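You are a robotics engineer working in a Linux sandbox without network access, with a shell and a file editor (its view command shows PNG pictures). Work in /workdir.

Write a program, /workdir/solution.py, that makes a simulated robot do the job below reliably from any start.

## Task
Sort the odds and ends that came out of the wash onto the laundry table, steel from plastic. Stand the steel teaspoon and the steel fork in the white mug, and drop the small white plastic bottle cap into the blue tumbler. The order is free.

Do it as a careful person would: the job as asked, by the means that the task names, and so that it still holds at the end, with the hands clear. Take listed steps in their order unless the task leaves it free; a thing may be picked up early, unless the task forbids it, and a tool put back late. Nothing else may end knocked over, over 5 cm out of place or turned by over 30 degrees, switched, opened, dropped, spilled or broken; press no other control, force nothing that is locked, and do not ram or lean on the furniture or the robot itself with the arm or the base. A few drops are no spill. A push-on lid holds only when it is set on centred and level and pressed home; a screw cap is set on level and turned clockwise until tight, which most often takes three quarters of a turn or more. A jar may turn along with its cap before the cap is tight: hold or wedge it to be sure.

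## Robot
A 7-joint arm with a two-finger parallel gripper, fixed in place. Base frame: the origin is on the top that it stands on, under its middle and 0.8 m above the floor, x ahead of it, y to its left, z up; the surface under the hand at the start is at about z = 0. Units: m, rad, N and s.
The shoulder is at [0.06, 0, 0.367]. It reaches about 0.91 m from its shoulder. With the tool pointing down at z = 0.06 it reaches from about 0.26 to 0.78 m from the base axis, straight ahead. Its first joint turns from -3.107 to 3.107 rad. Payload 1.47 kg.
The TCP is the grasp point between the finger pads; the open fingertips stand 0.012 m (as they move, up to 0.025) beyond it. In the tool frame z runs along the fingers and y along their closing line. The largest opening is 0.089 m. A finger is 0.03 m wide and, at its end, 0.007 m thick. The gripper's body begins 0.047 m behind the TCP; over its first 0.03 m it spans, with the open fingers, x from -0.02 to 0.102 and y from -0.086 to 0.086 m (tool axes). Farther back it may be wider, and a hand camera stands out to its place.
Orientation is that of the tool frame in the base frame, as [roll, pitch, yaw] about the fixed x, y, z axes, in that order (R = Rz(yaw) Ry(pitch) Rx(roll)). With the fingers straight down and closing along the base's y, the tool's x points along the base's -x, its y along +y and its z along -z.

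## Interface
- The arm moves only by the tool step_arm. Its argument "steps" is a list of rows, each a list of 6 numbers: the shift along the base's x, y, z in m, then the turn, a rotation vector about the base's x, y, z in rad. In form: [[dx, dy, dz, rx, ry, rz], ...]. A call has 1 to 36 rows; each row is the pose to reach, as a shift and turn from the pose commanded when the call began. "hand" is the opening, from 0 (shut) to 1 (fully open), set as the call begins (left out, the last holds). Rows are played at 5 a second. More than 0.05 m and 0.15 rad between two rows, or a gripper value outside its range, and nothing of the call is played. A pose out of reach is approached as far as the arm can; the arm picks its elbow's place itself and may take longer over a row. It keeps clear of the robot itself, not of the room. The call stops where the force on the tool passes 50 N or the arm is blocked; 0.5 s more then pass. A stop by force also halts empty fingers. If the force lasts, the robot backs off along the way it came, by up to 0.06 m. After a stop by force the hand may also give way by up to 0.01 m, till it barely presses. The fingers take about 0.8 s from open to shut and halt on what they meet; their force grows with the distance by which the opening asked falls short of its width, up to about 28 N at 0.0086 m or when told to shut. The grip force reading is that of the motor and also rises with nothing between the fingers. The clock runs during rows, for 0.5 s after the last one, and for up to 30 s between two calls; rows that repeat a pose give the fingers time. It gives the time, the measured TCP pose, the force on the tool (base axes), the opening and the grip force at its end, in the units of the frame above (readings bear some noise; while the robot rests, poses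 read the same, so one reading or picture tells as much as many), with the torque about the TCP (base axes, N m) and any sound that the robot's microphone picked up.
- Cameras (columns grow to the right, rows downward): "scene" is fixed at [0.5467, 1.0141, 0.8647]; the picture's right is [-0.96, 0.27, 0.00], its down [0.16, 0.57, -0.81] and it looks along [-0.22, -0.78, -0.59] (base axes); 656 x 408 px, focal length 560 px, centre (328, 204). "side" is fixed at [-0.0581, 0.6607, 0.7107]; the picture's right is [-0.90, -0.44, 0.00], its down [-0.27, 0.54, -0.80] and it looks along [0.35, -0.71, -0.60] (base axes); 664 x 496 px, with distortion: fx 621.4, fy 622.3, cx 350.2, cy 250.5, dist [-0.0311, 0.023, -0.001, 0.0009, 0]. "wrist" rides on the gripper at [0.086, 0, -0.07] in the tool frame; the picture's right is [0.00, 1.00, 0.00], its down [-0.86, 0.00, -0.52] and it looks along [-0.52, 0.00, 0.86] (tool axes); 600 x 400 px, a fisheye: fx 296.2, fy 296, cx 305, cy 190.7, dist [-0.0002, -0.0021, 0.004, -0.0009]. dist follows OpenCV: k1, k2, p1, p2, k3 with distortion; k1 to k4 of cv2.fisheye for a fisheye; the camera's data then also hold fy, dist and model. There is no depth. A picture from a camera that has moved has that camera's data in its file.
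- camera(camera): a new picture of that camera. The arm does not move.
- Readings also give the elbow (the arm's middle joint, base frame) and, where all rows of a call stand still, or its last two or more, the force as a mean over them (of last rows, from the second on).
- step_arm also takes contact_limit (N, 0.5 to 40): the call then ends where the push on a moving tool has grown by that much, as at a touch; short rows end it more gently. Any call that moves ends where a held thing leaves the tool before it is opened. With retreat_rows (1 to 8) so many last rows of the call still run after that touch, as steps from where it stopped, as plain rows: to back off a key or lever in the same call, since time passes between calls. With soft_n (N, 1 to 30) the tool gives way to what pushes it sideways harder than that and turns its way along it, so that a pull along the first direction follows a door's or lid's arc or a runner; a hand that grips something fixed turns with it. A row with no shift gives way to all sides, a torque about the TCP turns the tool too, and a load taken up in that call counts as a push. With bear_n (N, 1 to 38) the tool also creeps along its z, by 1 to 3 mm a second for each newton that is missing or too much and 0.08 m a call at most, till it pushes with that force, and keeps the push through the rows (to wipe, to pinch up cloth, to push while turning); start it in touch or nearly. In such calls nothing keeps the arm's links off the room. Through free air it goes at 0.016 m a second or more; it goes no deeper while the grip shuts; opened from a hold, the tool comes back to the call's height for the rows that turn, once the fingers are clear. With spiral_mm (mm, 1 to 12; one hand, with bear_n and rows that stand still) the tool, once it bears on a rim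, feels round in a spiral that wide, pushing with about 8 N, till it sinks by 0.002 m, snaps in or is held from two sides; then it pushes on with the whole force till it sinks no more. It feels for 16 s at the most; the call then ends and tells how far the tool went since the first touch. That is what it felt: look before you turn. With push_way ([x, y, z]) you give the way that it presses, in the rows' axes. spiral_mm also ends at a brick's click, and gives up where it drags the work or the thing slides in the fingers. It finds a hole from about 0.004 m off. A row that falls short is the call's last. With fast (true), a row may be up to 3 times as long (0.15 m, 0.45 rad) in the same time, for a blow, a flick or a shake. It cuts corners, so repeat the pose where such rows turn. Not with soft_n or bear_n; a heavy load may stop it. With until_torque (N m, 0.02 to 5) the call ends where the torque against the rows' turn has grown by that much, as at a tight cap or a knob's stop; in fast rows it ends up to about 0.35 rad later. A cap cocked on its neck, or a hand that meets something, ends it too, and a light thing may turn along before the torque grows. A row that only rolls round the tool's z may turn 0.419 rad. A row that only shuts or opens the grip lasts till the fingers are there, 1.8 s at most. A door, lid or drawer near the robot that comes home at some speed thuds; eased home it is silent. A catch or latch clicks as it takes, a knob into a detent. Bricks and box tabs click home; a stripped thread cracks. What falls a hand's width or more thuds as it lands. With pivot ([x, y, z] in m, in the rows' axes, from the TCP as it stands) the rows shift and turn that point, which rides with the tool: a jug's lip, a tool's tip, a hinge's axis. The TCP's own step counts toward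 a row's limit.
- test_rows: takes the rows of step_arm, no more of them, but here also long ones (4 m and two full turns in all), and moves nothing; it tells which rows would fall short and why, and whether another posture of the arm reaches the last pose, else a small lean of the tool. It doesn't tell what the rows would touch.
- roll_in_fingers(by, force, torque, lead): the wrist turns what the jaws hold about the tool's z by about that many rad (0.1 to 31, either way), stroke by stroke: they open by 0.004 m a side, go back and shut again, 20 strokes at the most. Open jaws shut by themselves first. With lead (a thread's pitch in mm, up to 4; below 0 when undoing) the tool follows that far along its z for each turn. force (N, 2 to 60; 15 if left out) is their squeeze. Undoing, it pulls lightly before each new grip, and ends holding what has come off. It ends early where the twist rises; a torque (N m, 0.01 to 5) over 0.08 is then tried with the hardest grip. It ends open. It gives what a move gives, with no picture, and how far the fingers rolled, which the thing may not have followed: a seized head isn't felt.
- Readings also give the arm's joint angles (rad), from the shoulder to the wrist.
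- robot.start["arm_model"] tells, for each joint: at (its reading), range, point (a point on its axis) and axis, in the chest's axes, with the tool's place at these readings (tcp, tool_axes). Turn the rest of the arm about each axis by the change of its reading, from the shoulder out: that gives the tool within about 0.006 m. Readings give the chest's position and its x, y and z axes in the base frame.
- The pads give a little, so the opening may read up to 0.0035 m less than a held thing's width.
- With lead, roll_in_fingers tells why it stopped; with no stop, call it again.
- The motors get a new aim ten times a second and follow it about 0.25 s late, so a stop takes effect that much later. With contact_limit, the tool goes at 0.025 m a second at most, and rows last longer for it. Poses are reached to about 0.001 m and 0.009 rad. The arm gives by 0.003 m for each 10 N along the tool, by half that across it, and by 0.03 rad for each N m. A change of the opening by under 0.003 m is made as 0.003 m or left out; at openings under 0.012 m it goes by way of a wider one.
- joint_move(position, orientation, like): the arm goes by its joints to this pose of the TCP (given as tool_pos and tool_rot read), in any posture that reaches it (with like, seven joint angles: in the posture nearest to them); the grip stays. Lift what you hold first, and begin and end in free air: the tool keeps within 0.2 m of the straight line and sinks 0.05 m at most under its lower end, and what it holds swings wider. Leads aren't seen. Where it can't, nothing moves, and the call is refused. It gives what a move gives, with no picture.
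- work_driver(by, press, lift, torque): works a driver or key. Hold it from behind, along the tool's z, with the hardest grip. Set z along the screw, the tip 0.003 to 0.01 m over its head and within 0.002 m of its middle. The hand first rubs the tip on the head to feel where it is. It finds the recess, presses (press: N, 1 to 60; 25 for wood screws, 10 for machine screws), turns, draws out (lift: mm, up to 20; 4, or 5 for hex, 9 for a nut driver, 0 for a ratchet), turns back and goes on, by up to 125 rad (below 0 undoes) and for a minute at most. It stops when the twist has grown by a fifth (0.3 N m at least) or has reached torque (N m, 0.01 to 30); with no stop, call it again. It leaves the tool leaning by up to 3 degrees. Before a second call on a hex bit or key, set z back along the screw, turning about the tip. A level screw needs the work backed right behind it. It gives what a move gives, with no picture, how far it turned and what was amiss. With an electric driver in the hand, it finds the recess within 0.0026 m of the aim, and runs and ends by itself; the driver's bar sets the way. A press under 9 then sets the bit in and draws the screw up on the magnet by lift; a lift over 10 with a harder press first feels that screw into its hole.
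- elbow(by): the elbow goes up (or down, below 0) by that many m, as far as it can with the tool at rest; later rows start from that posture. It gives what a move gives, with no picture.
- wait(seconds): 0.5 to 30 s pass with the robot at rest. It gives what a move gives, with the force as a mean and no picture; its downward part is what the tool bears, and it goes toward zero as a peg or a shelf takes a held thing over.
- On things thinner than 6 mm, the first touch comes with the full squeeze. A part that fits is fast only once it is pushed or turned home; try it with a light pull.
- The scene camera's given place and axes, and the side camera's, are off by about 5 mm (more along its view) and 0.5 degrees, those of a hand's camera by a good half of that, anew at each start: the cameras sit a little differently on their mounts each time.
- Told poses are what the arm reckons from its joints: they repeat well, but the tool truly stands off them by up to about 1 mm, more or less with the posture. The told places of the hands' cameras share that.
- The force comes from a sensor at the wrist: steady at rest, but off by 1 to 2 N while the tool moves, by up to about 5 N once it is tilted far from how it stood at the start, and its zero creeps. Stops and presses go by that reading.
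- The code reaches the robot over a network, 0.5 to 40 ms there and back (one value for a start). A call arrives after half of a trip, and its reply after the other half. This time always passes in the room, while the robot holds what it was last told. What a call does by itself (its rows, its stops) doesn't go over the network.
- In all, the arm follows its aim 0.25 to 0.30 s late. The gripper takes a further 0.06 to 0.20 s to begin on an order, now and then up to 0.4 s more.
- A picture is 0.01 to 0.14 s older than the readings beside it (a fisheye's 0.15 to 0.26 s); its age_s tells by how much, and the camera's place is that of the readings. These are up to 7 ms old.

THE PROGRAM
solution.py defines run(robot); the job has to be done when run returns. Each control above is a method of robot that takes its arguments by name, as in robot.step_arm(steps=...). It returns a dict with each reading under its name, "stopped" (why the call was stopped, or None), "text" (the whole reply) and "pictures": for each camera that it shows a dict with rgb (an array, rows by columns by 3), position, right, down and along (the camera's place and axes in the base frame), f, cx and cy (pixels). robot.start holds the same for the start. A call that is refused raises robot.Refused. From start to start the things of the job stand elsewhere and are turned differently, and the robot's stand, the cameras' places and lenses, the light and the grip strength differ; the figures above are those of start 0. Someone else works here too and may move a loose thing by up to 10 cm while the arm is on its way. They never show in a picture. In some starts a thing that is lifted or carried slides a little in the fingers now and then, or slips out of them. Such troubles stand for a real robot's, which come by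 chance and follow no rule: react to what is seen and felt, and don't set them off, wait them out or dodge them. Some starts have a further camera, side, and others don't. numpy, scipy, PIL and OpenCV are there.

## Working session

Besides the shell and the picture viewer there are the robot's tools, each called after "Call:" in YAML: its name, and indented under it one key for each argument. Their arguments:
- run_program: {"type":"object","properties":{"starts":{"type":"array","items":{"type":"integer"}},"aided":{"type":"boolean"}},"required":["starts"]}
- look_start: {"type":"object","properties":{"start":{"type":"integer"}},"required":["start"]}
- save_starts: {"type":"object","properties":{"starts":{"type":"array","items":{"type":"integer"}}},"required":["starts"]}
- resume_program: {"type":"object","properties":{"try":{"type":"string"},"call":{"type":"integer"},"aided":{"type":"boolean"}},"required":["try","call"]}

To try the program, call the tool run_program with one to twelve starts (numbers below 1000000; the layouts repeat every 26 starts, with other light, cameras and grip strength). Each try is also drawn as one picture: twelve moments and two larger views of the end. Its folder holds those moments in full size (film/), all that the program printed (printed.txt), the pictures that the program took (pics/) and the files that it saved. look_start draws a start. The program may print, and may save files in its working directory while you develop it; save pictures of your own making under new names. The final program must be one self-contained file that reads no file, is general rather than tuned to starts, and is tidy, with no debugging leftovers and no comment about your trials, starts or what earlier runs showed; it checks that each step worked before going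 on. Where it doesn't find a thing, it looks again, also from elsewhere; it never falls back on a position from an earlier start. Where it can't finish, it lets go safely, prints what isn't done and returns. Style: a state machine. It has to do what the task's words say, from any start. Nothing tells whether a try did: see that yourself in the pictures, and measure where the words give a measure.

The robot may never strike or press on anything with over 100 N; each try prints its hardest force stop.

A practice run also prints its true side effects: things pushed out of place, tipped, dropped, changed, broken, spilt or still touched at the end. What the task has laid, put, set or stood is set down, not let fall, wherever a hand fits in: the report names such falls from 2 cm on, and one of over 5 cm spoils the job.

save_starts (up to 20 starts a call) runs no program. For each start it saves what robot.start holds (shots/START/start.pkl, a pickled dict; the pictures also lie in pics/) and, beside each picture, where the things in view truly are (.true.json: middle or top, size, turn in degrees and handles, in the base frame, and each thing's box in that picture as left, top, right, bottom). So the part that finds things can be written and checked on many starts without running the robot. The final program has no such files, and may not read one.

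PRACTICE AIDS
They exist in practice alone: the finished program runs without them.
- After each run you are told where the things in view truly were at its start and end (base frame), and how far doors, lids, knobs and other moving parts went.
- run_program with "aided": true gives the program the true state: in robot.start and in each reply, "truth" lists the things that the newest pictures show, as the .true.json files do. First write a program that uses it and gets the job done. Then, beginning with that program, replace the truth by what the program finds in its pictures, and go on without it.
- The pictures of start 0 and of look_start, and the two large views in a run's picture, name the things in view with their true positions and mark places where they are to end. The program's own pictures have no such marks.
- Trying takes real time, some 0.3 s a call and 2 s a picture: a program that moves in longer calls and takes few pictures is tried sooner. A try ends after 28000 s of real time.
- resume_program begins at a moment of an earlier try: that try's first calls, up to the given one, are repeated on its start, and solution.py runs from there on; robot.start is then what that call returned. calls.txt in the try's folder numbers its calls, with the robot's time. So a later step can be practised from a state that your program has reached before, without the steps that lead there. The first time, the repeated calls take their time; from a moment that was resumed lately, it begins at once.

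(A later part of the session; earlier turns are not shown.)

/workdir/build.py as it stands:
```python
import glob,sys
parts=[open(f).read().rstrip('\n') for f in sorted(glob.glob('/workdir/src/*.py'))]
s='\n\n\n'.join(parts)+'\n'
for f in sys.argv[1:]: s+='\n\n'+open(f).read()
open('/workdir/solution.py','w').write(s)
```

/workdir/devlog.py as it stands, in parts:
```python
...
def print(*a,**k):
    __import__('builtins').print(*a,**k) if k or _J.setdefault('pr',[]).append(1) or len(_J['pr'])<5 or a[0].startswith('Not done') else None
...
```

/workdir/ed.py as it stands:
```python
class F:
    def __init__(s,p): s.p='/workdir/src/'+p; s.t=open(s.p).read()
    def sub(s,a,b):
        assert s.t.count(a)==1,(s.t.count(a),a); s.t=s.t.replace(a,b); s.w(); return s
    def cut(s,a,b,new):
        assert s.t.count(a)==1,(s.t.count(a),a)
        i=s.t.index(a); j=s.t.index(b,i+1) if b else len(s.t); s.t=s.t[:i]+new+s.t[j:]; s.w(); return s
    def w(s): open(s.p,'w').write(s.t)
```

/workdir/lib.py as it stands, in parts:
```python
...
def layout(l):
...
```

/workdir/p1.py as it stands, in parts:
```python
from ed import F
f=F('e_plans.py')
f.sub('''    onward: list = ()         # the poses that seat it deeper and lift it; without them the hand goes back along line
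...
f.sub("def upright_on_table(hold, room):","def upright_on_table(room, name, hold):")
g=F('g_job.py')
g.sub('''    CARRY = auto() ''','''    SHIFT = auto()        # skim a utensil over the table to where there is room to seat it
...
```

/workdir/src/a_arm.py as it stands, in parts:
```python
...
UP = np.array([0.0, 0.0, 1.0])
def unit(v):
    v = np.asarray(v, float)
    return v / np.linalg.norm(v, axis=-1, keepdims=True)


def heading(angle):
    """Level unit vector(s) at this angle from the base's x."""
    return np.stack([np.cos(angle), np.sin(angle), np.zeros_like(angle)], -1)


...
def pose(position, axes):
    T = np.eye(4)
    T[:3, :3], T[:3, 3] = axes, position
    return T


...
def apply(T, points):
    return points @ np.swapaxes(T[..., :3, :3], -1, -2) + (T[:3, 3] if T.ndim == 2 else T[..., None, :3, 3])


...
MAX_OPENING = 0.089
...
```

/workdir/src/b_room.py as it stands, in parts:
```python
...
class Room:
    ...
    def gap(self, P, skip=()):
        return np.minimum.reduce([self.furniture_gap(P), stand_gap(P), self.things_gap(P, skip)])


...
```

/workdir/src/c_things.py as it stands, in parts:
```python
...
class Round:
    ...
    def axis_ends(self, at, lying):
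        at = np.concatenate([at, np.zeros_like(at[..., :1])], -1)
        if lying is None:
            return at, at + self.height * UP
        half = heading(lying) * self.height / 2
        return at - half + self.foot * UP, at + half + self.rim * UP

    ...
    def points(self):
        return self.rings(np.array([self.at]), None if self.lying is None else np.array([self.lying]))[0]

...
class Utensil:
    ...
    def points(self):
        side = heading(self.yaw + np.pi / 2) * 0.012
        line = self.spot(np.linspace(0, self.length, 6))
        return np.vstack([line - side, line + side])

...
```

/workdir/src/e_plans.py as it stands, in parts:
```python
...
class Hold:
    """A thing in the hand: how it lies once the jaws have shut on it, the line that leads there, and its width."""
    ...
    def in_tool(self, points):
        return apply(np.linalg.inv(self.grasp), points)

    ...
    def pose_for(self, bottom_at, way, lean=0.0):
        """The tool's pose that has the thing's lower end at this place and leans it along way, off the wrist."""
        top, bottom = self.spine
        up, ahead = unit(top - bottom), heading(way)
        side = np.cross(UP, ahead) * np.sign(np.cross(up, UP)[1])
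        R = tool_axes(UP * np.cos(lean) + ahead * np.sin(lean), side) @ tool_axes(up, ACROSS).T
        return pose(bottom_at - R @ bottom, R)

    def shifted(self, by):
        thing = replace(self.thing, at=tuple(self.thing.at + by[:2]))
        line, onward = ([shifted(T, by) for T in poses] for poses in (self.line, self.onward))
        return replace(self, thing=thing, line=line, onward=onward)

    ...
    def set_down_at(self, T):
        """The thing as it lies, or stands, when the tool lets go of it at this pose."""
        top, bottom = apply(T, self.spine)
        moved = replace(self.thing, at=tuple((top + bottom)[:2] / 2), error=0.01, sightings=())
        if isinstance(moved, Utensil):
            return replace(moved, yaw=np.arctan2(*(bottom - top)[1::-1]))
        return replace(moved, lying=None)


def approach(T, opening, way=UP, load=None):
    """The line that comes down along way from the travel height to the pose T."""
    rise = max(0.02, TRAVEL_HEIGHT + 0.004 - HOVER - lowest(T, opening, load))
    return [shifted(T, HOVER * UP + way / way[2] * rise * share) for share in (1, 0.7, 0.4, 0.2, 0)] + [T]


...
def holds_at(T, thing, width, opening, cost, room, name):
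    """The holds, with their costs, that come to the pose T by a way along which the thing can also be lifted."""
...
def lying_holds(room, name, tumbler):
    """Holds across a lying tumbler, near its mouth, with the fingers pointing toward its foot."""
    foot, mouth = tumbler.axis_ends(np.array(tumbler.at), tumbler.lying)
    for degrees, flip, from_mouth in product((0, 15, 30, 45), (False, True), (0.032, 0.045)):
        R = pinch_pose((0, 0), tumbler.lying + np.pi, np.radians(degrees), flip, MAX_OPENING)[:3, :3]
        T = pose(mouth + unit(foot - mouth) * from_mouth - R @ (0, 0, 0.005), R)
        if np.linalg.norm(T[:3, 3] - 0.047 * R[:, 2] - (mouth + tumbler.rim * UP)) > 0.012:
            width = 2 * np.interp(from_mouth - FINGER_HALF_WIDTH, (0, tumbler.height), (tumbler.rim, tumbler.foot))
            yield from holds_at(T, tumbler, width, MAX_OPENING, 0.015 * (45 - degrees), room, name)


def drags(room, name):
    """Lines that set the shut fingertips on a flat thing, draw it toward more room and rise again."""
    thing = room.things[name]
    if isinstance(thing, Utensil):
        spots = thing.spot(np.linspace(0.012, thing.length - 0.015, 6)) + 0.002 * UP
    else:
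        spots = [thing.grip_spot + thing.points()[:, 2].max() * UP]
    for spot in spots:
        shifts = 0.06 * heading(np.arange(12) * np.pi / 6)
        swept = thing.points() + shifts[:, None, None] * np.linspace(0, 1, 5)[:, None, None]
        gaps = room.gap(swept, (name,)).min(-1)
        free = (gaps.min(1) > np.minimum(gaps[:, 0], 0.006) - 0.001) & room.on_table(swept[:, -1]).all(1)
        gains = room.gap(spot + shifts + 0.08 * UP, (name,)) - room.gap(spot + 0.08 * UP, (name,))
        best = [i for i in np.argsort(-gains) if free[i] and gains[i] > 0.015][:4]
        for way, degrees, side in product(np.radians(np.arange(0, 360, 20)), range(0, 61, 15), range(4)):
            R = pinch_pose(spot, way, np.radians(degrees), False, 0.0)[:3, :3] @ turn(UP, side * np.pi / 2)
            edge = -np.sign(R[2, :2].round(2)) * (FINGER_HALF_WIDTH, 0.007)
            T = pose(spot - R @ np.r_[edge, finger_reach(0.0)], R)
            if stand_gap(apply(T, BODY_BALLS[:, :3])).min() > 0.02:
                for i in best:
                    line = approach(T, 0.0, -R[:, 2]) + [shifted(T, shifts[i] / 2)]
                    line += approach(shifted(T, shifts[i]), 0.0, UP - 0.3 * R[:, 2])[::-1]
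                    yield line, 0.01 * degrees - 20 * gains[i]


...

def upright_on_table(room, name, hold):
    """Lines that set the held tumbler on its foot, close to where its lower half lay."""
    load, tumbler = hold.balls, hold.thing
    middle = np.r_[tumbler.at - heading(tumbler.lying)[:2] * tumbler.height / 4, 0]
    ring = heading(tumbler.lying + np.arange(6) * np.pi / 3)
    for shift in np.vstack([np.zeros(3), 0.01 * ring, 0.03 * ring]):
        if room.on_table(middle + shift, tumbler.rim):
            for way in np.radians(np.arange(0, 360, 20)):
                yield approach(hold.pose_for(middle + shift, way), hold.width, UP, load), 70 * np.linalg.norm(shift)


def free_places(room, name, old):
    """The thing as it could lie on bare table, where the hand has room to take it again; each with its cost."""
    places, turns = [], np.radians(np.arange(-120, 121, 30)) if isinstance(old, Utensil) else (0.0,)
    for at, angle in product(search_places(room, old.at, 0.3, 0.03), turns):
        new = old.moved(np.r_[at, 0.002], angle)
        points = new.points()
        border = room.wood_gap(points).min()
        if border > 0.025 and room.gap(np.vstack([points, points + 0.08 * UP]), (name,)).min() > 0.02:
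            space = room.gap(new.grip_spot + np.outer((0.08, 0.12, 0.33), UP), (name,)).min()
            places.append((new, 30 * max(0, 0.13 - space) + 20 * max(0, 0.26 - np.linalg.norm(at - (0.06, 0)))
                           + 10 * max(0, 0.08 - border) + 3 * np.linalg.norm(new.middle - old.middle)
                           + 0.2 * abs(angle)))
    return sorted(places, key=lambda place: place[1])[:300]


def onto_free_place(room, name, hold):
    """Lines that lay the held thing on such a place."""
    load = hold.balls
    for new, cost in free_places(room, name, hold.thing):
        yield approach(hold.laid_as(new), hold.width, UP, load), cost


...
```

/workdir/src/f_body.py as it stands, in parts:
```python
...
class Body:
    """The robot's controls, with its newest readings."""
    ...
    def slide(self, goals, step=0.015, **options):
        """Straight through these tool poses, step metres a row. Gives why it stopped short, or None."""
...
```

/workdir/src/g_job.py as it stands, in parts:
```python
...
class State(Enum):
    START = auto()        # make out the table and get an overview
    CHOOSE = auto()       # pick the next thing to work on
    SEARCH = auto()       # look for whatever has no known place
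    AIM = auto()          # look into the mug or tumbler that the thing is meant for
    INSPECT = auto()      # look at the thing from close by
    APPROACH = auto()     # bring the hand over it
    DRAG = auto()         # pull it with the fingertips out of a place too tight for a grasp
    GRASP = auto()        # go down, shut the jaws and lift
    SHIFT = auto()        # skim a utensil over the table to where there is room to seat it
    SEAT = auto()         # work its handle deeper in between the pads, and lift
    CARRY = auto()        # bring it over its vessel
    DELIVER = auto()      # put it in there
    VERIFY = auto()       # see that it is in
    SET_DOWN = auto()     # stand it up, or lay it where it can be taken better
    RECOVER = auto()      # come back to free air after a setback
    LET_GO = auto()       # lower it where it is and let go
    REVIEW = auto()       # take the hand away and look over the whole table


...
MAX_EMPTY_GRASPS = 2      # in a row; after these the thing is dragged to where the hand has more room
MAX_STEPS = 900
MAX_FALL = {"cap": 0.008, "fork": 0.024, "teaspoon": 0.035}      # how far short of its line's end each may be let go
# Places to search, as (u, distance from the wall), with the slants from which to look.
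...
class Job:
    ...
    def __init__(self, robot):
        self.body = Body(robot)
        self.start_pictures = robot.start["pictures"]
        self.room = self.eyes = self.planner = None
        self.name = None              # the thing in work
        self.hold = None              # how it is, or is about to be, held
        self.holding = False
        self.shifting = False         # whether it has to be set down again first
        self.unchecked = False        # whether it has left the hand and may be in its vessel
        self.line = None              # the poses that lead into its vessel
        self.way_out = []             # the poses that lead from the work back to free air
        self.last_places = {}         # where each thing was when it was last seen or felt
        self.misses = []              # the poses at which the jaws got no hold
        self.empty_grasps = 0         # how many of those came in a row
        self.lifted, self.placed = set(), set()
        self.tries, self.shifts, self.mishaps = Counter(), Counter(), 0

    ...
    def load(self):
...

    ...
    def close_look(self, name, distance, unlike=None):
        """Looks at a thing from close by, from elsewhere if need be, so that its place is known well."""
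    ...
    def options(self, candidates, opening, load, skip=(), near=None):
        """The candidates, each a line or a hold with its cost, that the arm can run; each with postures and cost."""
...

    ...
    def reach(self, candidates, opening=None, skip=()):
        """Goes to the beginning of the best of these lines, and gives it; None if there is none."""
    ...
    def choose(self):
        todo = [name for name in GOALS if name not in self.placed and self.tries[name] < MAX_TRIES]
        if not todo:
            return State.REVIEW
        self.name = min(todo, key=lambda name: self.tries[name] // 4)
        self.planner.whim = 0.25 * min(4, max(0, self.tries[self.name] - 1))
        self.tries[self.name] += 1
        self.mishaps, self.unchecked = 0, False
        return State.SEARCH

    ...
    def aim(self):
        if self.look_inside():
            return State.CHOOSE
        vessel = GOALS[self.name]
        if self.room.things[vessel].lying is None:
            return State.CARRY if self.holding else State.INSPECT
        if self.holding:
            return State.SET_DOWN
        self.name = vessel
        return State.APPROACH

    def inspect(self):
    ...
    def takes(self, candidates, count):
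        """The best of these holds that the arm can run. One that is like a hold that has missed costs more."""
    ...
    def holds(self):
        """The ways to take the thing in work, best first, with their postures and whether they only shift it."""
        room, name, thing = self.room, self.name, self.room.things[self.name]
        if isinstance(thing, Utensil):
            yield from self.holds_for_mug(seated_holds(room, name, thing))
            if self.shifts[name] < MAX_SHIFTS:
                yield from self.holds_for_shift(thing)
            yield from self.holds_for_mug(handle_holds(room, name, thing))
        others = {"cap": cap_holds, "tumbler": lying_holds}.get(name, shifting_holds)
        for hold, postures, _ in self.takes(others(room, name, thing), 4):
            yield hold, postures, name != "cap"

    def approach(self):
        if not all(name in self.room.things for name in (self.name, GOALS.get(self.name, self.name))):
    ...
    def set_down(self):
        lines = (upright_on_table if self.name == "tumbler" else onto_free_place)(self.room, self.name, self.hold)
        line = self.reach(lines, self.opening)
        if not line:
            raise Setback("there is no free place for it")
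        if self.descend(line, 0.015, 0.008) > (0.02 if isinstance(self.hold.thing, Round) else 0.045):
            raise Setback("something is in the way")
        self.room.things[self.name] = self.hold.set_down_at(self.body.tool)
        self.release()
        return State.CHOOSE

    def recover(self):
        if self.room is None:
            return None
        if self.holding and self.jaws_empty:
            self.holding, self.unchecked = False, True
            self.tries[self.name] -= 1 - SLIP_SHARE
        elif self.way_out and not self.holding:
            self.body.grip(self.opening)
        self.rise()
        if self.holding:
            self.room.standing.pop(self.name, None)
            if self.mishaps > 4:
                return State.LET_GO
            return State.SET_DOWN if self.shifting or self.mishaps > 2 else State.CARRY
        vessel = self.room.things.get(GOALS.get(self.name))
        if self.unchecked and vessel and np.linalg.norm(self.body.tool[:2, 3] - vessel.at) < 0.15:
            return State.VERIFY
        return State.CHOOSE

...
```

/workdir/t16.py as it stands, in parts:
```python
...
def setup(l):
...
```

```bash
cd /workdir && python - <<'EOF'
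from ed import F
p=F('e_plans.py')
p.sub('''        return replace(moved, lying=None)
''','''        return replace(moved, lying=None if unit(top - bottom)[2] > 0.7 else np.arctan2(*(top - bottom)[1::-1]))
''')
p.sub('''def drags(room, name):''','''def laying_holds(room, name, tumbler, as_found):
    """Holds on the standing tumbler with which it can be laid down as it was found."""
    for (lying, cost), way in product(lying_holds(room, name, as_found), np.radians(np.arange(0, 360, 20))):
        T = lying.pose_for(tumbler.grip_spot, way)
        yield from holds_at(T, tumbler, lying.width, MAX_OPENING, cost, room, name)


def drags(room, name):''')
p.sub('''def free_places(room, name, old):''','''def onto_its_side(hold, as_found):
    """Lines that lay the held tumbler down as it was found."""
    foot, mouth = as_found.axis_ends(np.array(as_found.at), as_found.lying)
    T = hold.pose_for(foot, as_found.lying, np.arccos(unit(mouth - foot)[2]))
    yield approach(T, hold.width, UP, hold.balls), 0.0


def free_places(room, name, old):''')
j=F('g_job.py')
j.sub('''    SET_DOWN = auto()     # stand it up, or lay it where it can be taken better
''','''    SET_DOWN = auto()     # stand it up, lay it back, or lay it where it can be taken better
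    RESTORE = auto()      # see that a tumbler that was found on its side is left that way
''')
j.sub('''        self.way_out = []             # the poses that lead from the work back to free air
''','''        self.as_found = None          # how the tumbler lay, if it was found on its side
        self.way_out = []             # the poses that lead from the work back to free air
''')
j.sub('''            return State.REVIEW
        self.name = min(''','''            return State.RESTORE if self.as_found and self.tries["tumbler"] < MAX_RESTORES else State.REVIEW
        self.name = min(''')
j.sub('''MAX_STEPS = 900
''','''MAX_RESTORES = 5
MAX_STEPS = 900
''')
j.sub('''        self.name = vessel
        return State.APPROACH
''','''        if not self.lifted:
            self.as_found = self.room.things[vessel]
        self.name = vessel
        return State.APPROACH
''')
j.sub('''        others = {"cap": cap_holds, "tumbler": lying_holds}.get(name, shifting_holds)
        for hold, postures, _ in self.takes(others(room, name, thing), 4):
''','''        others = {"cap": cap_holds, "tumbler": lying_holds}.get(name, shifting_holds)
        if name == "tumbler" and thing.lying is None and self.as_found:
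            others = partial(laying_holds, as_found=self.as_found)
        for hold, postures, _ in self.takes(others(room, name, thing), 4):
''')
j.sub('''        lines = (upright_on_table if self.name == "tumbler" else onto_free_place)(self.room, self.name, self.hold)
''','''        if self.name != "tumbler":
            lines = onto_free_place(self.room, self.name, self.hold)
        elif self.hold.thing.lying is None:
            lines = onto_its_side(self.hold, self.as_found)
        else:
            lines = upright_on_table(self.room, self.hold)
''')
p.sub('def upright_on_table(room, name, hold):','def upright_on_table(room, hold):')
j.sub('''    def recover(self):''','''    def restore(self):
        self.name, self.mishaps, self.unchecked = "tumbler", 0, False
        self.tries[self.name] += 1
        self.close_look(self.name, 0.29)
        return State.APPROACH if self.room.things[self.name].lying is None else State.REVIEW

    def recover(self):''')
EOF
cat > t57.py <<'EOF'
import t16
from lib import *
job=t16.setup(3); room=job.room; room.things=layout(3); job.name='tumbler'
job.as_found=f=room.things['tumbler']; print(f)
for n in ('cap','fork','teaspoon'): room.things.pop(n)
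for at in ((0.055,0.283),(0.06,0.275),(0.055,0.295)):
  room.things['tumbler']=replace(f,lying=None,at=at)
  os=list(job.holds()); print(at,len(os))
  del room.things['tumbler']
  for h,p,sh in os:
    L=next(job.options(onto_its_side(h,f),job.opening,h.balls,(),p[0]),None)
    T=list(onto_its_side(h,f))[0][0][-1]
    print('  ',h.line[-1][:3,2].round(2),h.line[-1][:3,0].round(2),h.line[-1][:3,3].round(3),round(h.width,4),'->',T[:3,2].round(2),T[:3,3].round(3),L and (np.abs(L[1][0]-p[0]).max().round(2),round(L[2],2)), h.set_down_at(T).at, h.set_down_at(T).lying)
EOF
OMP_NUM_THREADS=1 python t57.py
```

```text
Round(colour='blue', foot=0.028, rim=0.0375, height=0.105, at=(0.059, 0.315), lying=np.float64(1.6406094968746698), ears=(), score=0.0, error=0.0, sightings=())
(0.055, 0.283) 4
   [-0.41 -0.71 -0.58] [ 0.29  0.5  -0.82] [0.057 0.287 0.063] 0.0696 -> [ 0.03 -0.5  -0.87] [0.058 0.325 0.038] (np.float64(3.03), np.float64(1.4)) (np.float64(0.0590148979344431), np.float64(0.3147869496116148)) 1.6406094968746698
   [ 0.14 -0.81 -0.58] [-0.1   0.57 -0.82] [0.054 0.287 0.063] 0.0696 -> [ 0.03 -0.5  -0.87] [0.058 0.325 0.038] (np.float64(2.7), np.float64(1.2)) (np.float64(0.0590148979344431), np.float64(0.3147869496116148)) 1.6406094968746698
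   [-0.63 -0.53 -0.58] [ 0.44  0.37 -0.82] [0.058 0.286 0.063] 0.0696 -> [ 0.03 -0.5  -0.87] [0.058 0.325 0.038] (np.float64(3.01), np.float64(1.27)) (np.float64(0.0590148979344431), np.float64(0.3147869496116148)) 1.6406094968746698
   [-0.14 -0.81 -0.58] [ 0.1   0.57 -0.82] [0.056 0.287 0.063] 0.0696 -> [ 0.03 -0.5  -0.87] [0.058 0.325 0.038] (np.float64(2.94), np.float64(1.22)) (np.float64(0.0590148979344431), np.float64(0.3147869496116148)) 1.6406094968746698
(0.06, 0.275) 4
   [-0.14 -0.81 -0.58] [ 0.1   0.57 -0.82] [0.061 0.279 0.063] 0.0696 -> [ 0.03 -0.5  -0.87] [0.058 0.325 0.038] (np.float64(2.69), np.float64(1.17)) (np.float64(0.0590148979344431), np.float64(0.3147869496116148)) 1.6406094968746698
   [-0.41 -0.71 -0.58] [ 0.29  0.5  -0.82] [0.062 0.279 0.063] 0.0696 -> [ 0.03 -0.5  -0.87] [0.058 0.325 0.038] (np.float64(3.03), np.float64(1.41)) (np.float64(0.0590148979344431), np.float64(0.3147869496116148)) 1.6406094968746698
   [ 0.14 -0.81 -0.58] [-0.1   0.57 -0.82] [0.059 0.279 0.063] 0.0696 -> [ 0.03 -0.5  -0.87] [0.058 0.325 0.038] (np.float64(2.72), np.float64(1.22)) (np.float64(0.0590148979344431), np.float64(0.3147869496116148)) 1.6406094968746698
   [ 0.41 -0.71 -0.58] [-0.29  0.5  -0.82] [0.058 0.279 0.063] 0.0696 -> [ 0.03 -0.5  -0.87] [0.058 0.325 0.038] (np.float64(2.65), np.float64(1.24)) (np.float64(0.0590148979344431), np.float64(0.3147869496116148)) 1.6406094968746698
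(0.055, 0.295) 4
   [-0.14 -0.81 -0.58] [ 0.1   0.57 -0.82] [0.056 0.299 0.063] 0.0696 -> [ 0.03 -0.5  -0.87] [0.058 0.325 0.038] (np.float64(2.92), np.float64(1.39)) (np.float64(0.0590148979344431), np.float64(0.3147869496116148)) 1.6406094968746698
   [-0.41 -0.71 -0.58] [ 0.29  0.5  -0.82] [0.057 0.299 0.063] 0.0696 -> [ 0.03 -0.5  -0.87] [0.058 0.325 0.038] (np.float64(2.97), np.float64(1.3)) (np.float64(0.0590148979344431), np.float64(0.3147869496116148)) 1.6406094968746698
   [ 0.14 -0.81 -0.58] [-0.1   0.57 -0.82] [0.054 0.299 0.063] 0.0696 -> [ 0.03 -0.5  -0.87] [0.058 0.325 0.038] (np.float64(2.79), np.float64(1.35)) (np.float64(0.0590148979344431), np.float64(0.3147869496116148)) 1.6406094968746698
   [-0.63 -0.53 -0.58] [ 0.44  0.37 -0.82] [0.058 0.298 0.063] 0.0696 -> [ 0.03 -0.5  -0.87] [0.058 0.325 0.038] (np.float64(2.97), np.float64(1.2)) (np.float64(0.0590148979344431), np.float64(0.3147869496116148)) 1.6406094968746698
```

```bash
cd /workdir && cat > t58.py <<'EOF'
import t16
from lib import *
job=t16.setup(3); room=job.room; room.things=layout(3); job.name='tumbler'
job.as_found=f=room.things['tumbler']; print(f)
for n in ('cap','fork','teaspoon'): room.things.pop(n)
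def laying_holds(room, name, tumbler, as_found):
    for (lying, cost), aside in product(lying_holds(room, name, as_found), np.radians(np.arange(-180, 180, 15))):
        T, end = lying.pose_for(tumbler.grip_spot, as_found.lying + aside), lying.line[-1]
        spin = Rotation.from_matrix(end[:3, :3] @ T[:3, :3].T).as_rotvec()
        across = [pose(T[:3, 3] + (end - T)[:3, 3] * share + 0.025 * UP,
                       Rotation.from_rotvec(spin * share).as_matrix() @ T[:3, :3]) for share in np.linspace(0, 1, 12)]
        h=Hold(tumbler, approach(T, MAX_OPENING), lying.width, [*across, end, *approach(end, MAX_OPENING)[-2::-2]]); h.aside=aside
        yield h, cost + 0.2*abs(aside)
for at in ((0.055,0.283),(0.06,0.275),(0.055,0.295)):
  t=room.things['tumbler']=replace(f,lying=None,at=at)
  os=list(job.takes(laying_holds(room,'tumbler',t,f),8)); print(at,len(os))
  for h,p,c in os:
    print('  ',np.degrees(h.aside).round(),h.line[-1][:3,2].round(2),h.line[-1][:3,0].round(2),h.onward[-4][:3,2].round(2),round(c,2),p[5].round(2),p[-4].round(2))
EOF
OMP_NUM_THREADS=1 python t58.py; grep -n "joint angles" -m3 runs/058_start2005/calls.txt; python - <<'EOF'
import pickle,numpy as np
from lib import *
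for n in (20,39):
    d=pickle.load(open(f'/workdir/runs/058_start2005/look_{n:03d}.pkl','rb')); print(d['q'],d['room']['things']['tumbler'])
EOF
```

```text
Round(colour='blue', foot=0.028, rim=0.0375, height=0.105, at=(0.059, 0.315), lying=np.float64(1.6406094968746698), ears=(), score=0.0, error=0.0, sightings=())
(0.055, 0.283) 8
   135.0 [-0.54 -0.62 -0.58] [-0.38 -0.43  0.82] [ 0.03 -0.5  -0.87] 2.11 [ 0.42  0.99  0.84  2.13 -0.3   1.25 -2.42] [ 1.22  0.59  0.34  2.25 -0.3   0.88  0.18]
   150.0 [-0.36 -0.73 -0.58] [-0.25 -0.52  0.82] [ 0.03 -0.5  -0.87] 2.2 [ 0.61  0.97  0.79  2.04 -0.34  1.36 -2.53] [ 1.29  0.58  0.28  2.25 -0.25  0.87  0.14]
   135.0 [-0.54 -0.62 -0.58] [-0.38 -0.43  0.82] [ 0.03 -0.5  -0.87] 2.21 [ 0.42  0.99  0.84  2.13 -0.3   1.25 -2.42] [ 1.22  0.59  0.34  2.25 -0.3   0.88  0.18]
   120.0 [-0.68 -0.46 -0.58] [-0.48 -0.32  0.82] [ 0.03 -0.5  -0.87] 2.26 [ 0.36  0.88  0.78  2.25 -0.11  1.08 -2.44] [ 1.29  0.58  0.28  2.25 -0.24  0.87  0.14]
   165.0 [-0.16 -0.8  -0.58] [-0.11 -0.57  0.82] [ 0.03 -0.5  -0.87] 2.3 [ 0.73  1.    0.8   1.98 -0.45  1.47 -2.6 ] [ 1.29  0.58  0.28  2.25 -0.24  0.87  0.14]
   150.0 [-0.36 -0.73 -0.58] [-0.25 -0.52  0.82] [ 0.03 -0.5  -0.87] 2.3 [ 0.62  0.96  0.78  2.04 -0.34  1.36 -2.54] [ 1.29  0.58  0.28  2.25 -0.24  0.87  0.14]
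   135.0 [-0.62 -0.71 -0.34] [-0.23 -0.26  0.94] [ 0.02 -0.26 -0.97] 2.32 [ 0.62  1.04  0.65  1.91 -0.07  1.5  -2.58] [ 1.43  0.43  0.13  2.47 -0.16  0.51  0.06]
   -135.0 [ 0.62 -0.54 -0.58] [-0.43  0.38 -0.82] [ 0.03 -0.5  -0.87] 2.34 [ 1.46  0.73  0.46  2.13 -0.69  1.4   0.04] [ 0.68  0.86  0.87  2.21 -0.77  1.1  -2.62]
(0.06, 0.275) 8
   150.0 [-0.36 -0.73 -0.58] [-0.25 -0.52  0.82] [ 0.03 -0.5  -0.87] 2.21 [ 0.57  0.97  0.81  2.06 -0.37  1.36 -2.52] [ 1.26  0.58  0.31  2.25 -0.27  0.88  0.15]
   165.0 [-0.16 -0.8  -0.58] [-0.11 -0.57  0.82] [ 0.03 -0.5  -0.87] 2.3 [ 0.71  0.98  0.79  2.01 -0.46  1.46 -2.61] [ 1.3   0.58  0.28  2.25 -0.24  0.87  0.14]
   150.0 [-0.36 -0.73 -0.58] [-0.25 -0.52  0.82] [ 0.03 -0.5  -0.87] 2.31 [ 0.53  1.01  0.85  2.06 -0.41  1.38 -2.48] [ 1.21  0.59  0.35  2.25 -0.3   0.89  0.18]
   150.0 [-0.41 -0.84 -0.34] [-0.15 -0.31  0.94] [ 0.02 -0.26 -0.97] 2.4 [ 0.66  1.17  0.74  1.81 -0.3   1.64 -2.54] [ 1.32  0.43  0.23  2.51 -0.26  0.49  0.14]
   150.0 [-0.41 -0.84 -0.34] [-0.15 -0.31  0.94] [ 0.02 -0.26 -0.97] 2.4 [ 0.63  1.15  0.78  1.83 -0.3   1.65 -2.52] [ 1.3   0.45  0.25  2.46 -0.27  0.52  0.15]
   165.0 [-0.16 -0.8  -0.58] [-0.11 -0.57  0.82] [ 0.03 -0.5  -0.87] 2.4 [ 0.71  0.98  0.79  2.01 -0.46  1.46 -2.61] [ 1.29  0.58  0.28  2.25 -0.24  0.87  0.14]
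   135.0 [-0.54 -0.62 -0.58] [-0.38 -0.43  0.82] [ 0.03 -0.5  -0.87] 2.43 [ 0.42  0.96  0.82  2.15 -0.28  1.24 -2.45] [ 1.24  0.59  0.33  2.25 -0.29  0.88  0.17]
   165.0 [-0.18 -0.92 -0.34] [-0.07 -0.34  0.94] [ 0.02 -0.26 -0.97] 2.49 [ 0.77  1.22  0.79  1.74 -0.44  1.76 -2.58] [ 1.27  0.43  0.26  2.51 -0.29  0.5   0.16]
(0.055, 0.295) 8
   120.0 [-0.68 -0.46 -0.58] [-0.48 -0.32  0.82] [ 0.03 -0.5  -0.87] 2.03 [ 0.38  0.91  0.79  2.2  -0.11  1.09 -2.43] [ 1.29  0.58  0.28  2.25 -0.24  0.87  0.14]
   135.0 [-0.54 -0.62 -0.58] [-0.38 -0.43  0.82] [ 0.03 -0.5  -0.87] 2.11 [ 0.51  0.95  0.78  2.08 -0.22  1.25 -2.47] [ 1.29  0.58  0.28  2.25 -0.24  0.87  0.14]
   120.0 [-0.68 -0.46 -0.58] [-0.48 -0.32  0.82] [ 0.03 -0.5  -0.87] 2.13 [ 0.38  0.91  0.79  2.2  -0.11  1.09 -2.43] [ 1.29  0.58  0.28  2.25 -0.24  0.87  0.14]
   150.0 [-0.36 -0.73 -0.58] [-0.25 -0.52  0.82] [ 0.03 -0.5  -0.87] 2.2 [ 0.64  0.99  0.79  1.99 -0.34  1.39 -2.53] [ 1.29  0.58  0.28  2.25 -0.24  0.87  0.14]
   135.0 [-0.54 -0.62 -0.58] [-0.38 -0.43  0.82] [ 0.03 -0.5  -0.87] 2.21 [ 0.45  1.    0.84  2.08 -0.29  1.27 -2.41] [ 1.23  0.59  0.34  2.25 -0.29  0.88  0.17]
   120.0 [-0.78 -0.52 -0.34] [-0.29 -0.19  0.94] [ 0.02 -0.26 -0.97] 2.27 [ 0.66  0.92  0.49  2.    0.2   1.38 -2.68] [ 1.58  0.43  0.    2.47 -0.03  0.5  -0.03]
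   120.0 [-0.78 -0.52 -0.34] [-0.29 -0.19  0.94] [ 0.02 -0.26 -0.97] 2.27 [ 0.68  0.95  0.48  1.98  0.2   1.37 -2.69] [ 1.6   0.41 -0.01  2.51 -0.02  0.48 -0.04]
   165.0 [-0.16 -0.8  -0.58] [-0.11 -0.57  0.82] [ 0.03 -0.5  -0.87] 2.29 [ 0.75  1.02  0.8   1.93 -0.46  1.5  -2.6 ] [ 1.29  0.58  0.28  2.25 -0.24  0.87  0.14]
[1.545 0.288 0.002 2.281 0.037 1.098 0.04 ] {'colour': 'blue', 'foot': 0.028, 'rim': 0.0375, 'height': 0.105, 'at': (np.float64(0.059974638560502794), np.float64(0.3164439399363797)), 'lying': np.float64(1.4807963267948967), 'ears': (), 'score': 0.8798663974616606, 'error': np.float64(0.0028058111383110467)}
[ 0.681 -0.218  0.009  2.669  0.581  1.122 -2.262] {'colour': 'blue', 'foot': 0.028, 'rim': 0.0375, 'height': 0.105, 'at': (np.float64(0.05616959362206991), np.float64(0.2900155430069989)), 'lying': None, 'ears': (), 'score': 0.8798663974616606, 'error': 0.01}
```

```bash
cd /workdir && python - <<'EOF'
from ed import F
p=F('e_plans.py')
p.cut('def laying_holds(','def drags(','''def laying_holds(room, name, tumbler, as_found):
    """Holds on the standing tumbler, with onward poses that tip it back, close over the table, to how it was found."""
    foot, mouth = as_found.axis_ends(np.array(as_found.at), as_found.lying)
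    tilt, lift = np.arccos(unit(mouth - foot)[2]), 0.018 * UP
    for (lying, cost), aside in product(lying_holds(room, name, as_found), np.radians(np.arange(-165, 166, 15))):
        across = [lying.pose_for(foot + (tumbler.grip_spot - foot) * left + lift, as_found.lying + aside * left,
                                 tilt * (1 - left)) for left in np.linspace(1, 0, 14)]
        if room.gap(apply(np.array(across), lying.in_tool(as_found.points())), (name,)).min() > 0.003:
            onward = [*across, lying.line[-1], *lying.line[-2::-2]]
            yield (Hold(tumbler, approach(shifted(across[0], -lift), MAX_OPENING), lying.width, onward),
                   cost + 0.2 * abs(aside))


''')
p.cut('def onto_its_side(','def free_places(','')
p.sub('def upright_on_table(room, hold):','def upright_on_table(room, name, hold):')
p.sub('''close to where its lower half lay."""''','''close to where its lower half was."""''')
p.sub('''    middle = np.r_[tumbler.at - heading(tumbler.lying)[:2] * tumbler.height / 4, 0]
    ring = heading(tumbler.lying + np.arange(6) * np.pi / 3)
''','''    foot, mouth = tumbler.axis_ends(np.array(tumbler.at), tumbler.lying)
    middle, ring = (foot + (mouth - foot) / 4) * (1, 1, 0), heading(np.arange(6) * np.pi / 3)
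''')
j=F('g_job.py')
j.cut('''        if self.name != "tumbler":
            lines = onto''','''        line = self.reach(lines, self.opening)
''','''        lines = (upright_on_table if self.name == "tumbler" else onto_free_place)(self.room, self.name, self.hold)
''')
j.sub("# stand it up, lay it back, or lay it where","# stand it up, or lay it where")
j.sub("# skim a utensil over the table to where there is room to seat it","# skim a utensil to where there is room to seat it, or lay the tumbler back")
EOF
cat > t58.py <<'EOF'
import t16,time
from lib import *
job=t16.setup(3); room=job.room; room.things=layout(3); job.name='tumbler'
for n in ('cap','fork','teaspoon'): room.things.pop(n)
f0=room.things['tumbler']
for ly in (1.43,1.48,1.55,1.64):
 job.as_found=f=replace(f0,lying=ly)
 for at in ((0.055,0.283),(0.06,0.275),(0.055,0.295)):
  t=room.things['tumbler']=replace(f,lying=None,at=at); t0=time.time()
  os=list(job.holds()); print(ly,at,len(os),round(time.time()-t0,1))
  for h,p,c in os[:1]:
    a=np.array(h.onward[:-4]); e=h.set_down_at(h.onward[-4])
    print('  ',h.line[-1][:3,2].round(2),h.onward[-4][:3,2].round(2),c,len(h.onward),apply(a,h.in_tool(t.points()))[...,2].min().round(4),np.round(e.at,3),round(e.lying,2),p[5].round(2),p[-4].round(2))
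    b=Body.__new__(Body); T=h.onward[0]; b.reading=dict(tool_pos=T[:3,3],tool_rot=Rotation.from_matrix(T[:3,:3]).as_euler('xyz'))
    def call(c,steps,**k):
        s=np.vstack([np.zeros(6),steps]); R=Rotation.from_rotvec(s[:,3:]); print('      rows',len(steps),(R[1:]*R[:-1].inv()).magnitude().max().round(3),np.linalg.norm(np.diff(s[:,3:],axis=0),axis=1).max().round(3))
    b.call=call; b.slide(h.onward[1:-4])
EOF
OMP_NUM_THREADS=1 python t58.py; diff -r src old/src_055; awk 'length>120' src/*.py
```

```text
1.43 (0.055, 0.283) 0 1.0
1.43 (0.06, 0.275) 0 1.0
1.43 (0.055, 0.295) 3 1.5
   [-0.87 -0.35 -0.34] [-0.04 -0.26 -0.97] True 18 0.0132 [0.059 0.315] 1.43 [ 1.01  1.3   0.05  1.55 -2.56 -1.43  0.21] [ 1.09  0.47  0.4   2.46 -0.33  0.53  0.35]
      rows 26 0.099 0.109
1.48 (0.055, 0.283) 0 1.0
1.48 (0.06, 0.275) 0 1.0
1.48 (0.055, 0.295) 4 1.5
   [ 0.77 -0.28 -0.58] [-0.05 -0.5  -0.87] True 18 0.0131 [0.059 0.315] 1.48 [ 1.39  0.75  0.62  2.23 -0.98  1.44  0.03] [ 0.62  0.87  0.88  2.21 -0.73  1.07 -2.53]
      rows 26 0.091 0.098
1.55 (0.055, 0.283) 0 1.0
1.55 (0.06, 0.275) 0 1.0
1.55 (0.055, 0.295) 3 1.5
   [ 0.7  -0.42 -0.58] [-0.01 -0.5  -0.87] True 18 0.013 [0.059 0.315] 1.55 [ 1.36  0.79  0.61  2.14 -0.87  1.47  0.06] [ 0.63  0.88  0.89  2.21 -0.77  1.1  -2.56]
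      rows 26 0.099 0.109
1.64 (0.055, 0.283) 0 1.0
1.64 (0.06, 0.275) 0 1.0
1.64 (0.055, 0.295) 4 1.5
   [-0.89 -0.31 -0.34] [ 0.02 -0.26 -0.97] True 18 0.0131 [0.059 0.315] 1.64 [ 0.94  1.29  0.12  1.59 -2.59 -1.38  0.25] [ 0.97  0.51  0.53  2.44 -0.55  0.59  0.35]
      rows 26 0.091 0.098
diff -r src/e_plans.py old/src_055/e_plans.py
100c100
<         return replace(moved, lying=None if unit(top - bottom)[2] > 0.7 else np.arctan2(*(top - bottom)[1::-1]))
---
>         return replace(moved, lying=None)
215,227d214
< def laying_holds(room, name, tumbler, as_found):
<     """Holds on the standing tumbler, with onward poses that tip it back, close over the table, to how it was found."""
<     foot, mouth = as_found.axis_ends(np.array(as_found.at), as_found.lying)
<     tilt, lift = np.arccos(unit(mouth - foot)[2]), 0.018 * UP
<     for (lying, cost), aside in product(lying_holds(room, name, as_found), np.radians(np.arange(-165, 166, 15))):
<         across = [lying.pose_for(foot + (tumbler.grip_spot - foot) * left + lift, as_found.lying + aside * left,
<                                  tilt * (1 - left)) for left in np.linspace(1, 0, 14)]
<         if room.gap(apply(np.array(across), lying.in_tool(as_found.points())), (name,)).min() > 0.003:
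<             onward = [*across, lying.line[-1], *lying.line[-2::-2]]
<             yield (Hold(tumbler, approach(shifted(across[0], -lift), MAX_OPENING), lying.width, onward),
<                    cost + 0.2 * abs(aside))
< 
< 
293c280
<     """Lines that set the held tumbler on its foot, close to where its lower half was."""
---
>     """Lines that set the held tumbler on its foot, close to where its lower half lay."""
295,296c282,283
<     foot, mouth = tumbler.axis_ends(np.array(tumbler.at), tumbler.lying)
<     middle, ring = (foot + (mouth - foot) / 4) * (1, 1, 0), heading(np.arange(6) * np.pi / 3)
---
>     middle = np.r_[tumbler.at - heading(tumbler.lying)[:2] * tumbler.height / 4, 0]
>     ring = heading(tumbler.lying + np.arange(6) * np.pi / 3)
diff -r src/g_job.py old/src_055/g_job.py
12c12
<     SHIFT = auto()        # skim a utensil to where there is room to seat it, or lay the tumbler back
---
>     SHIFT = auto()        # skim a utensil over the table to where there is room to seat it
18d17
<     RESTORE = auto()      # see that a tumbler that was found on its side is left that way
29d27
< MAX_RESTORES = 5
50d47
<         self.as_found = None          # how the tumbler lay, if it was found on its side
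238c235
<             return State.RESTORE if self.as_found and self.tries["tumbler"] < MAX_RESTORES else State.REVIEW
---
>             return State.REVIEW
280,281d276
<         if not self.lifted:
<             self.as_found = self.room.things[vessel]
335,336d329
<         if name == "tumbler" and thing.lying is None and self.as_found:
<             others = partial(laying_holds, as_found=self.as_found)
471,476d463
< 
<     def restore(self):
<         self.name, self.mishaps, self.unchecked = "tumbler", 0, False
<         self.tries[self.name] += 1
<         self.close_look(self.name, 0.29)
<         return State.APPROACH if self.room.things[self.name].lying is None else State.REVIEW
```

```bash
cd /workdir && python - <<'EOF'
from ed import F
p=F('e_plans.py')
p.sub('''close to where its lower half was."""''','''close to where its middle was."""''')
p.sub('''    load, tumbler = hold.balls, hold.thing
    foot, mouth = tumbler.axis_ends(np.array(tumbler.at), tumbler.lying)
    middle, ring = (foot + (mouth - foot) / 4) * (1, 1, 0), heading(np.arange(6) * np.pi / 3)
''','''    load, tumbler = hold.balls, hold.thing
    middle, ring = tumbler.grip_spot, heading(np.arange(6) * np.pi / 3)
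''')
EOF
sed -i 's/((0.055,0.283),(0.06,0.275),(0.055,0.295))/((0.059,0.315),(0.055,0.305),(0.065,0.325),(0.05,0.32),(0.07,0.305))/' t58.py; OMP_NUM_THREADS=1 python t58.py
```

```text
1.43 (0.059, 0.315) 4 1.5
   [ 0.81 -0.11 -0.58] [-0.07 -0.5  -0.87] True 18 0.0132 [0.059 0.315] 1.43 [ 1.33  0.78  0.72  2.27 -1.17  1.48 -0.01] [ 0.55  0.93  0.94  2.21 -0.79  1.1  -2.46]
      rows 26 0.083 0.088
1.43 (0.055, 0.305) 4 1.5
   [-0.32 -0.75 -0.58] [-0.07 -0.5  -0.87] True 18 0.0132 [0.059 0.315] 1.43 [ 0.55  1.15  0.93  1.92 -0.51  1.5  -2.42] [ 1.31  0.57  0.21  2.26 -0.09  0.85  0.17]
      rows 27 0.125 0.145
1.43 (0.065, 0.325) 4 1.5
   [ 0.75 -0.32 -0.58] [-0.07 -0.5  -0.87] True 18 0.0132 [0.059 0.315] 1.43 [ 1.3   0.83  0.68  2.12 -1.02  1.53  0.01] [ 0.54  0.94  0.95  2.21 -0.8   1.12 -2.45]
      rows 26 0.091 0.098
1.43 (0.05, 0.32) 4 1.6
   [ 0.31 -0.76 -0.58] [-0.07 -0.5  -0.87] True 18 0.0132 [0.059 0.315] 1.43 [ 1.17  0.95  0.63  1.83 -0.57  1.59  0.23] [ 0.5   0.99  0.99  2.2  -0.85  1.15 -2.42]
      rows 27 0.116 0.13
1.43 (0.07, 0.305) 4 1.6
   [-0.32 -0.75 -0.58] [-0.07 -0.5  -0.87] True 18 0.0132 [0.059 0.315] 1.43 [ 0.52  1.16  0.94  1.9  -0.53  1.53 -2.42] [ 1.26  0.57  0.26  2.26 -0.13  0.85  0.2 ]
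      rows 27 0.125 0.145
1.48 (0.059, 0.315) 4 1.6
   [-0.28 -0.77 -0.58] [-0.05 -0.5  -0.87] True 18 0.0131 [0.059 0.315] 1.48 [ 0.59  1.17  0.94  1.86 -0.53  1.55 -2.44] [ 1.27  0.57  0.27  2.26 -0.16  0.86  0.18]
      rows 27 0.125 0.145
1.48 (0.055, 0.305) 4 1.5
   [ 0.67 -0.47 -0.58] [-0.05 -0.5  -0.87] True 18 0.0131 [0.059 0.315] 1.48 [ 1.32  0.83  0.63  2.07 -0.85  1.51  0.07] [ 0.58  0.91  0.92  2.21 -0.78  1.1  -2.5 ]
      rows 26 0.099 0.109
1.48 (0.065, 0.325) 4 1.5
   [ 0.77 -0.28 -0.58] [-0.05 -0.5  -0.87] True 18 0.0131 [0.059 0.315] 1.48 [ 1.36  0.79  0.63  2.14 -1.02  1.48 -0.02] [ 0.6   0.9   0.91  2.21 -0.77  1.09 -2.51]
      rows 26 0.091 0.098
1.48 (0.05, 0.32) 4 1.5
   [-0.28 -0.77 -0.58] [-0.05 -0.5  -0.87] True 18 0.0131 [0.059 0.315] 1.48 [ 0.63  1.16  0.92  1.84 -0.5   1.54 -2.45] [ 1.32  0.57  0.22  2.26 -0.12  0.86  0.16]
      rows 27 0.125 0.145
1.48 (0.07, 0.305) 4 1.5
   [ 0.52 -0.63 -0.58] [-0.05 -0.5  -0.87] True 18 0.0131 [0.059 0.315] 1.48 [ 1.24  0.85  0.6   1.99 -0.73  1.53  0.11] [ 0.57  0.92  0.93  2.2  -0.79  1.11 -2.49]
      rows 26 0.107 0.122
1.55 (0.059, 0.315) 4 1.5
   [-0.23 -0.79 -0.58] [-0.01 -0.5  -0.87] True 18 0.013 [0.059 0.315] 1.55 [ 0.64  1.15  0.92  1.84 -0.53  1.57 -2.48] [ 1.28  0.58  0.27  2.25 -0.19  0.87  0.16]
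      rows 27 0.125 0.145
1.55 (0.055, 0.305) 4 1.5
   [-0.42 -0.7  -0.58] [-0.01 -0.5  -0.87] True 18 0.013 [0.059 0.315] 1.55 [ 0.47  1.14  0.93  1.97 -0.46  1.43 -2.37] [ 1.34  0.57  0.22  2.26 -0.15  0.86  0.13]
      rows 27 0.116 0.13
1.55 (0.065, 0.325) 4 1.6
   [-0.23 -0.79 -0.58] [-0.01 -0.5  -0.87] True 18 0.013 [0.059 0.315] 1.55 [ 0.66  1.16  0.91  1.79 -0.53  1.6  -2.5 ] [ 1.28  0.58  0.27  2.25 -0.19  0.87  0.16]
      rows 27 0.125 0.145
1.55 (0.05, 0.32) 4 1.5
   [-0.42 -0.7  -0.58] [-0.01 -0.5  -0.87] True 18 0.013 [0.059 0.315] 1.55 [ 0.52  1.15  0.93  1.91 -0.45  1.44 -2.36] [ 1.34  0.57  0.21  2.26 -0.15  0.86  0.13]
      rows 27 0.116 0.13
1.55 (0.07, 0.305) 4 1.5
   [-0.82 -0.45 -0.34] [-0.01 -0.26 -0.97] True 18 0.013 [0.059 0.315] 1.55 [ 1.04  1.37  0.08  1.37 -2.66 -1.53  0.27] [ 0.77  0.59  0.7   2.43 -0.7   0.64  0.53]
      rows 26 0.099 0.109
1.64 (0.059, 0.315) 4 1.9
   [-0.36 -0.73 -0.58] [ 0.03 -0.5  -0.87] True 18 0.0131 [0.059 0.315] 1.64 [ 0.54  1.15  0.93  1.89 -0.49  1.5  -2.41] [ 1.29  0.58  0.28  2.25 -0.24  0.87  0.14]
      rows 27 0.116 0.13
1.64 (0.055, 0.305) 4 1.5
   [-0.36 -0.73 -0.58] [ 0.03 -0.5  -0.87] True 18 0.0131 [0.059 0.315] 1.64 [ 0.54  1.12  0.91  1.94 -0.47  1.46 -2.41] [ 1.34  0.57  0.24  2.25 -0.21  0.87  0.11]
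      rows 27 0.116 0.13
1.64 (0.065, 0.325) 4 1.5
   [-0.36 -0.73 -0.58] [ 0.03 -0.5  -0.87] True 18 0.0131 [0.059 0.315] 1.64 [ 0.58  1.14  0.9   1.84 -0.46  1.51 -2.44] [ 1.33  0.57  0.24  2.25 -0.22  0.87  0.12]
      rows 27 0.116 0.13
1.64 (0.05, 0.32) 4 1.5
   [-0.36 -0.73 -0.58] [ 0.03 -0.5  -0.87] True 18 0.0131 [0.059 0.315] 1.64 [ 0.58  1.14  0.91  1.88 -0.45  1.48 -2.42] [ 1.35  0.57  0.23  2.26 -0.2   0.87  0.11]
      rows 27 0.116 0.13
1.64 (0.07, 0.305) 4 1.5
   [ 0.27 -0.77 -0.58] [ 0.03 -0.5  -0.87] True 18 0.0131 [0.059 0.315] 1.64 [ 1.16  0.88  0.56  1.9  -0.52  1.53  0.19] [ 0.63  0.91  0.92  2.2  -0.83  1.14 -2.58]
      rows 27 0.125 0.145
```

```bash
cd /workdir && python build.py devlog.py
```

```text
(no output)
```

Call:
run_program:
  starts: [2005]
  aided: true

```text
start 2005: the program ran to its end; ended at 423 s after 261 calls; force stops 0; side effects: none; picture: runs/061_start2005/film.png
truly, at the start (base frame, m): teaspoon middle [0.225, 0.286, 0.002], turned 49.0 degrees; fork middle [0.328, 0.494, 0.002], turned -107.0 degrees; bottle cap middle [0.18, 0.115, 0.008], turned -172.0 degrees; plastic tumbler middle [0.059, 0.315, 0.032], turned 172.0 degrees; pillowcase middle [0.088, 0.653, 0.009], its own corners [[0.229, 0.49, 0.009], [0.232, 0.788, 0.015], [-0.034, 0.805, 0.009], [-0.038, 0.506, 0.011]], 100% lying open
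truly, at the end (base frame, m): teaspoon middle [0.388, 0.311, 0.058], turned 150.0 degrees; mug top [0.381, 0.315, 0.004], turned -93.0 degrees; fork middle [0.404, 0.295, 0.08], turned 128.0 degrees; plastic tumbler middle [0.067, 0.308, 0.032], turned 171.0 degrees; enamel mug middle [0.38, 0.3, 0.043], turned -93.0 degrees; peg jaw middle [0.257, -0.046, 0.009], turned to -0.0 degrees (shut 0.0, open 18.0); clothes peg middle [0.248, -0.046, 0.009], turned 93.0 degrees; clothes peg middle [0.227, -0.046, 0.009], turned -87.0 degrees; clothes peg middle [0.279, -0.046, 0.009], turned 93.0 degrees; peg jaw middle [0.218, -0.046, 0.009], turned to -0.0 degrees (shut 0.0, open 18.0); peg jaw middle [0.288, -0.046, 0.009], turned to -0.0 degrees (shut 0.0, open 18.0); peg jaw middle [0.311, -0.046, 0.009], turned to -0.0 degrees (shut 0.0, open 18.0); clothes peg middle [0.32, -0.046, 0.009], turned -86.0 degrees; clothes peg middle [0.341, -0.046, 0.009], turned 94.0 degrees; peg jaw middle [0.35, -0.045, 0.009], turned to -0.0 degrees (shut 0.0, open 18.0)
truly, parts that move: peg jaw turns from 0 (shut) to 18 (open) degrees: -0 at the start, -0 to -0 on the way, -0 at the end; peg jaw turns from 0 (shut) to 18 (open) degrees: -0 at the start, -0 to -0 on the way, -0 at the end; peg jaw turns from 0 (shut) to 18 (open) degrees: -0 at the start, -0 to -0 on the way, -0 at the end; peg jaw turns from 0 (shut) to 18 (open) degrees: -0 at the start, -0 to -0 on the way, -0 at the end; peg jaw turns from 0 (shut) to 18 (open) degrees: -0 at the start, -0 to -0 on the way, -0 at the end; peg jaw turns from 0 (shut) to 18 (open) degrees: -0 at the start, -0 to -0 on the way, -0 at the end; peg jaw turns from 0 (shut) to 18 (open) degrees: -0 at the start, -0 to -0 on the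 way, -0 at the end; peg jaw turns from 0 (shut) to 18 (open) degrees: -0 at the start, -0 to -0 on the way, -0 at the end
fork, shift: it could not be shifted: stopped in row 2: the force on the tool changed by as much as was asked; the commanded pose now lies on the row's line, as far along as the tool got
fork, set_down: it slipped out of the fingers
The cap is in the tumbler.
The fork is in the mug.
```

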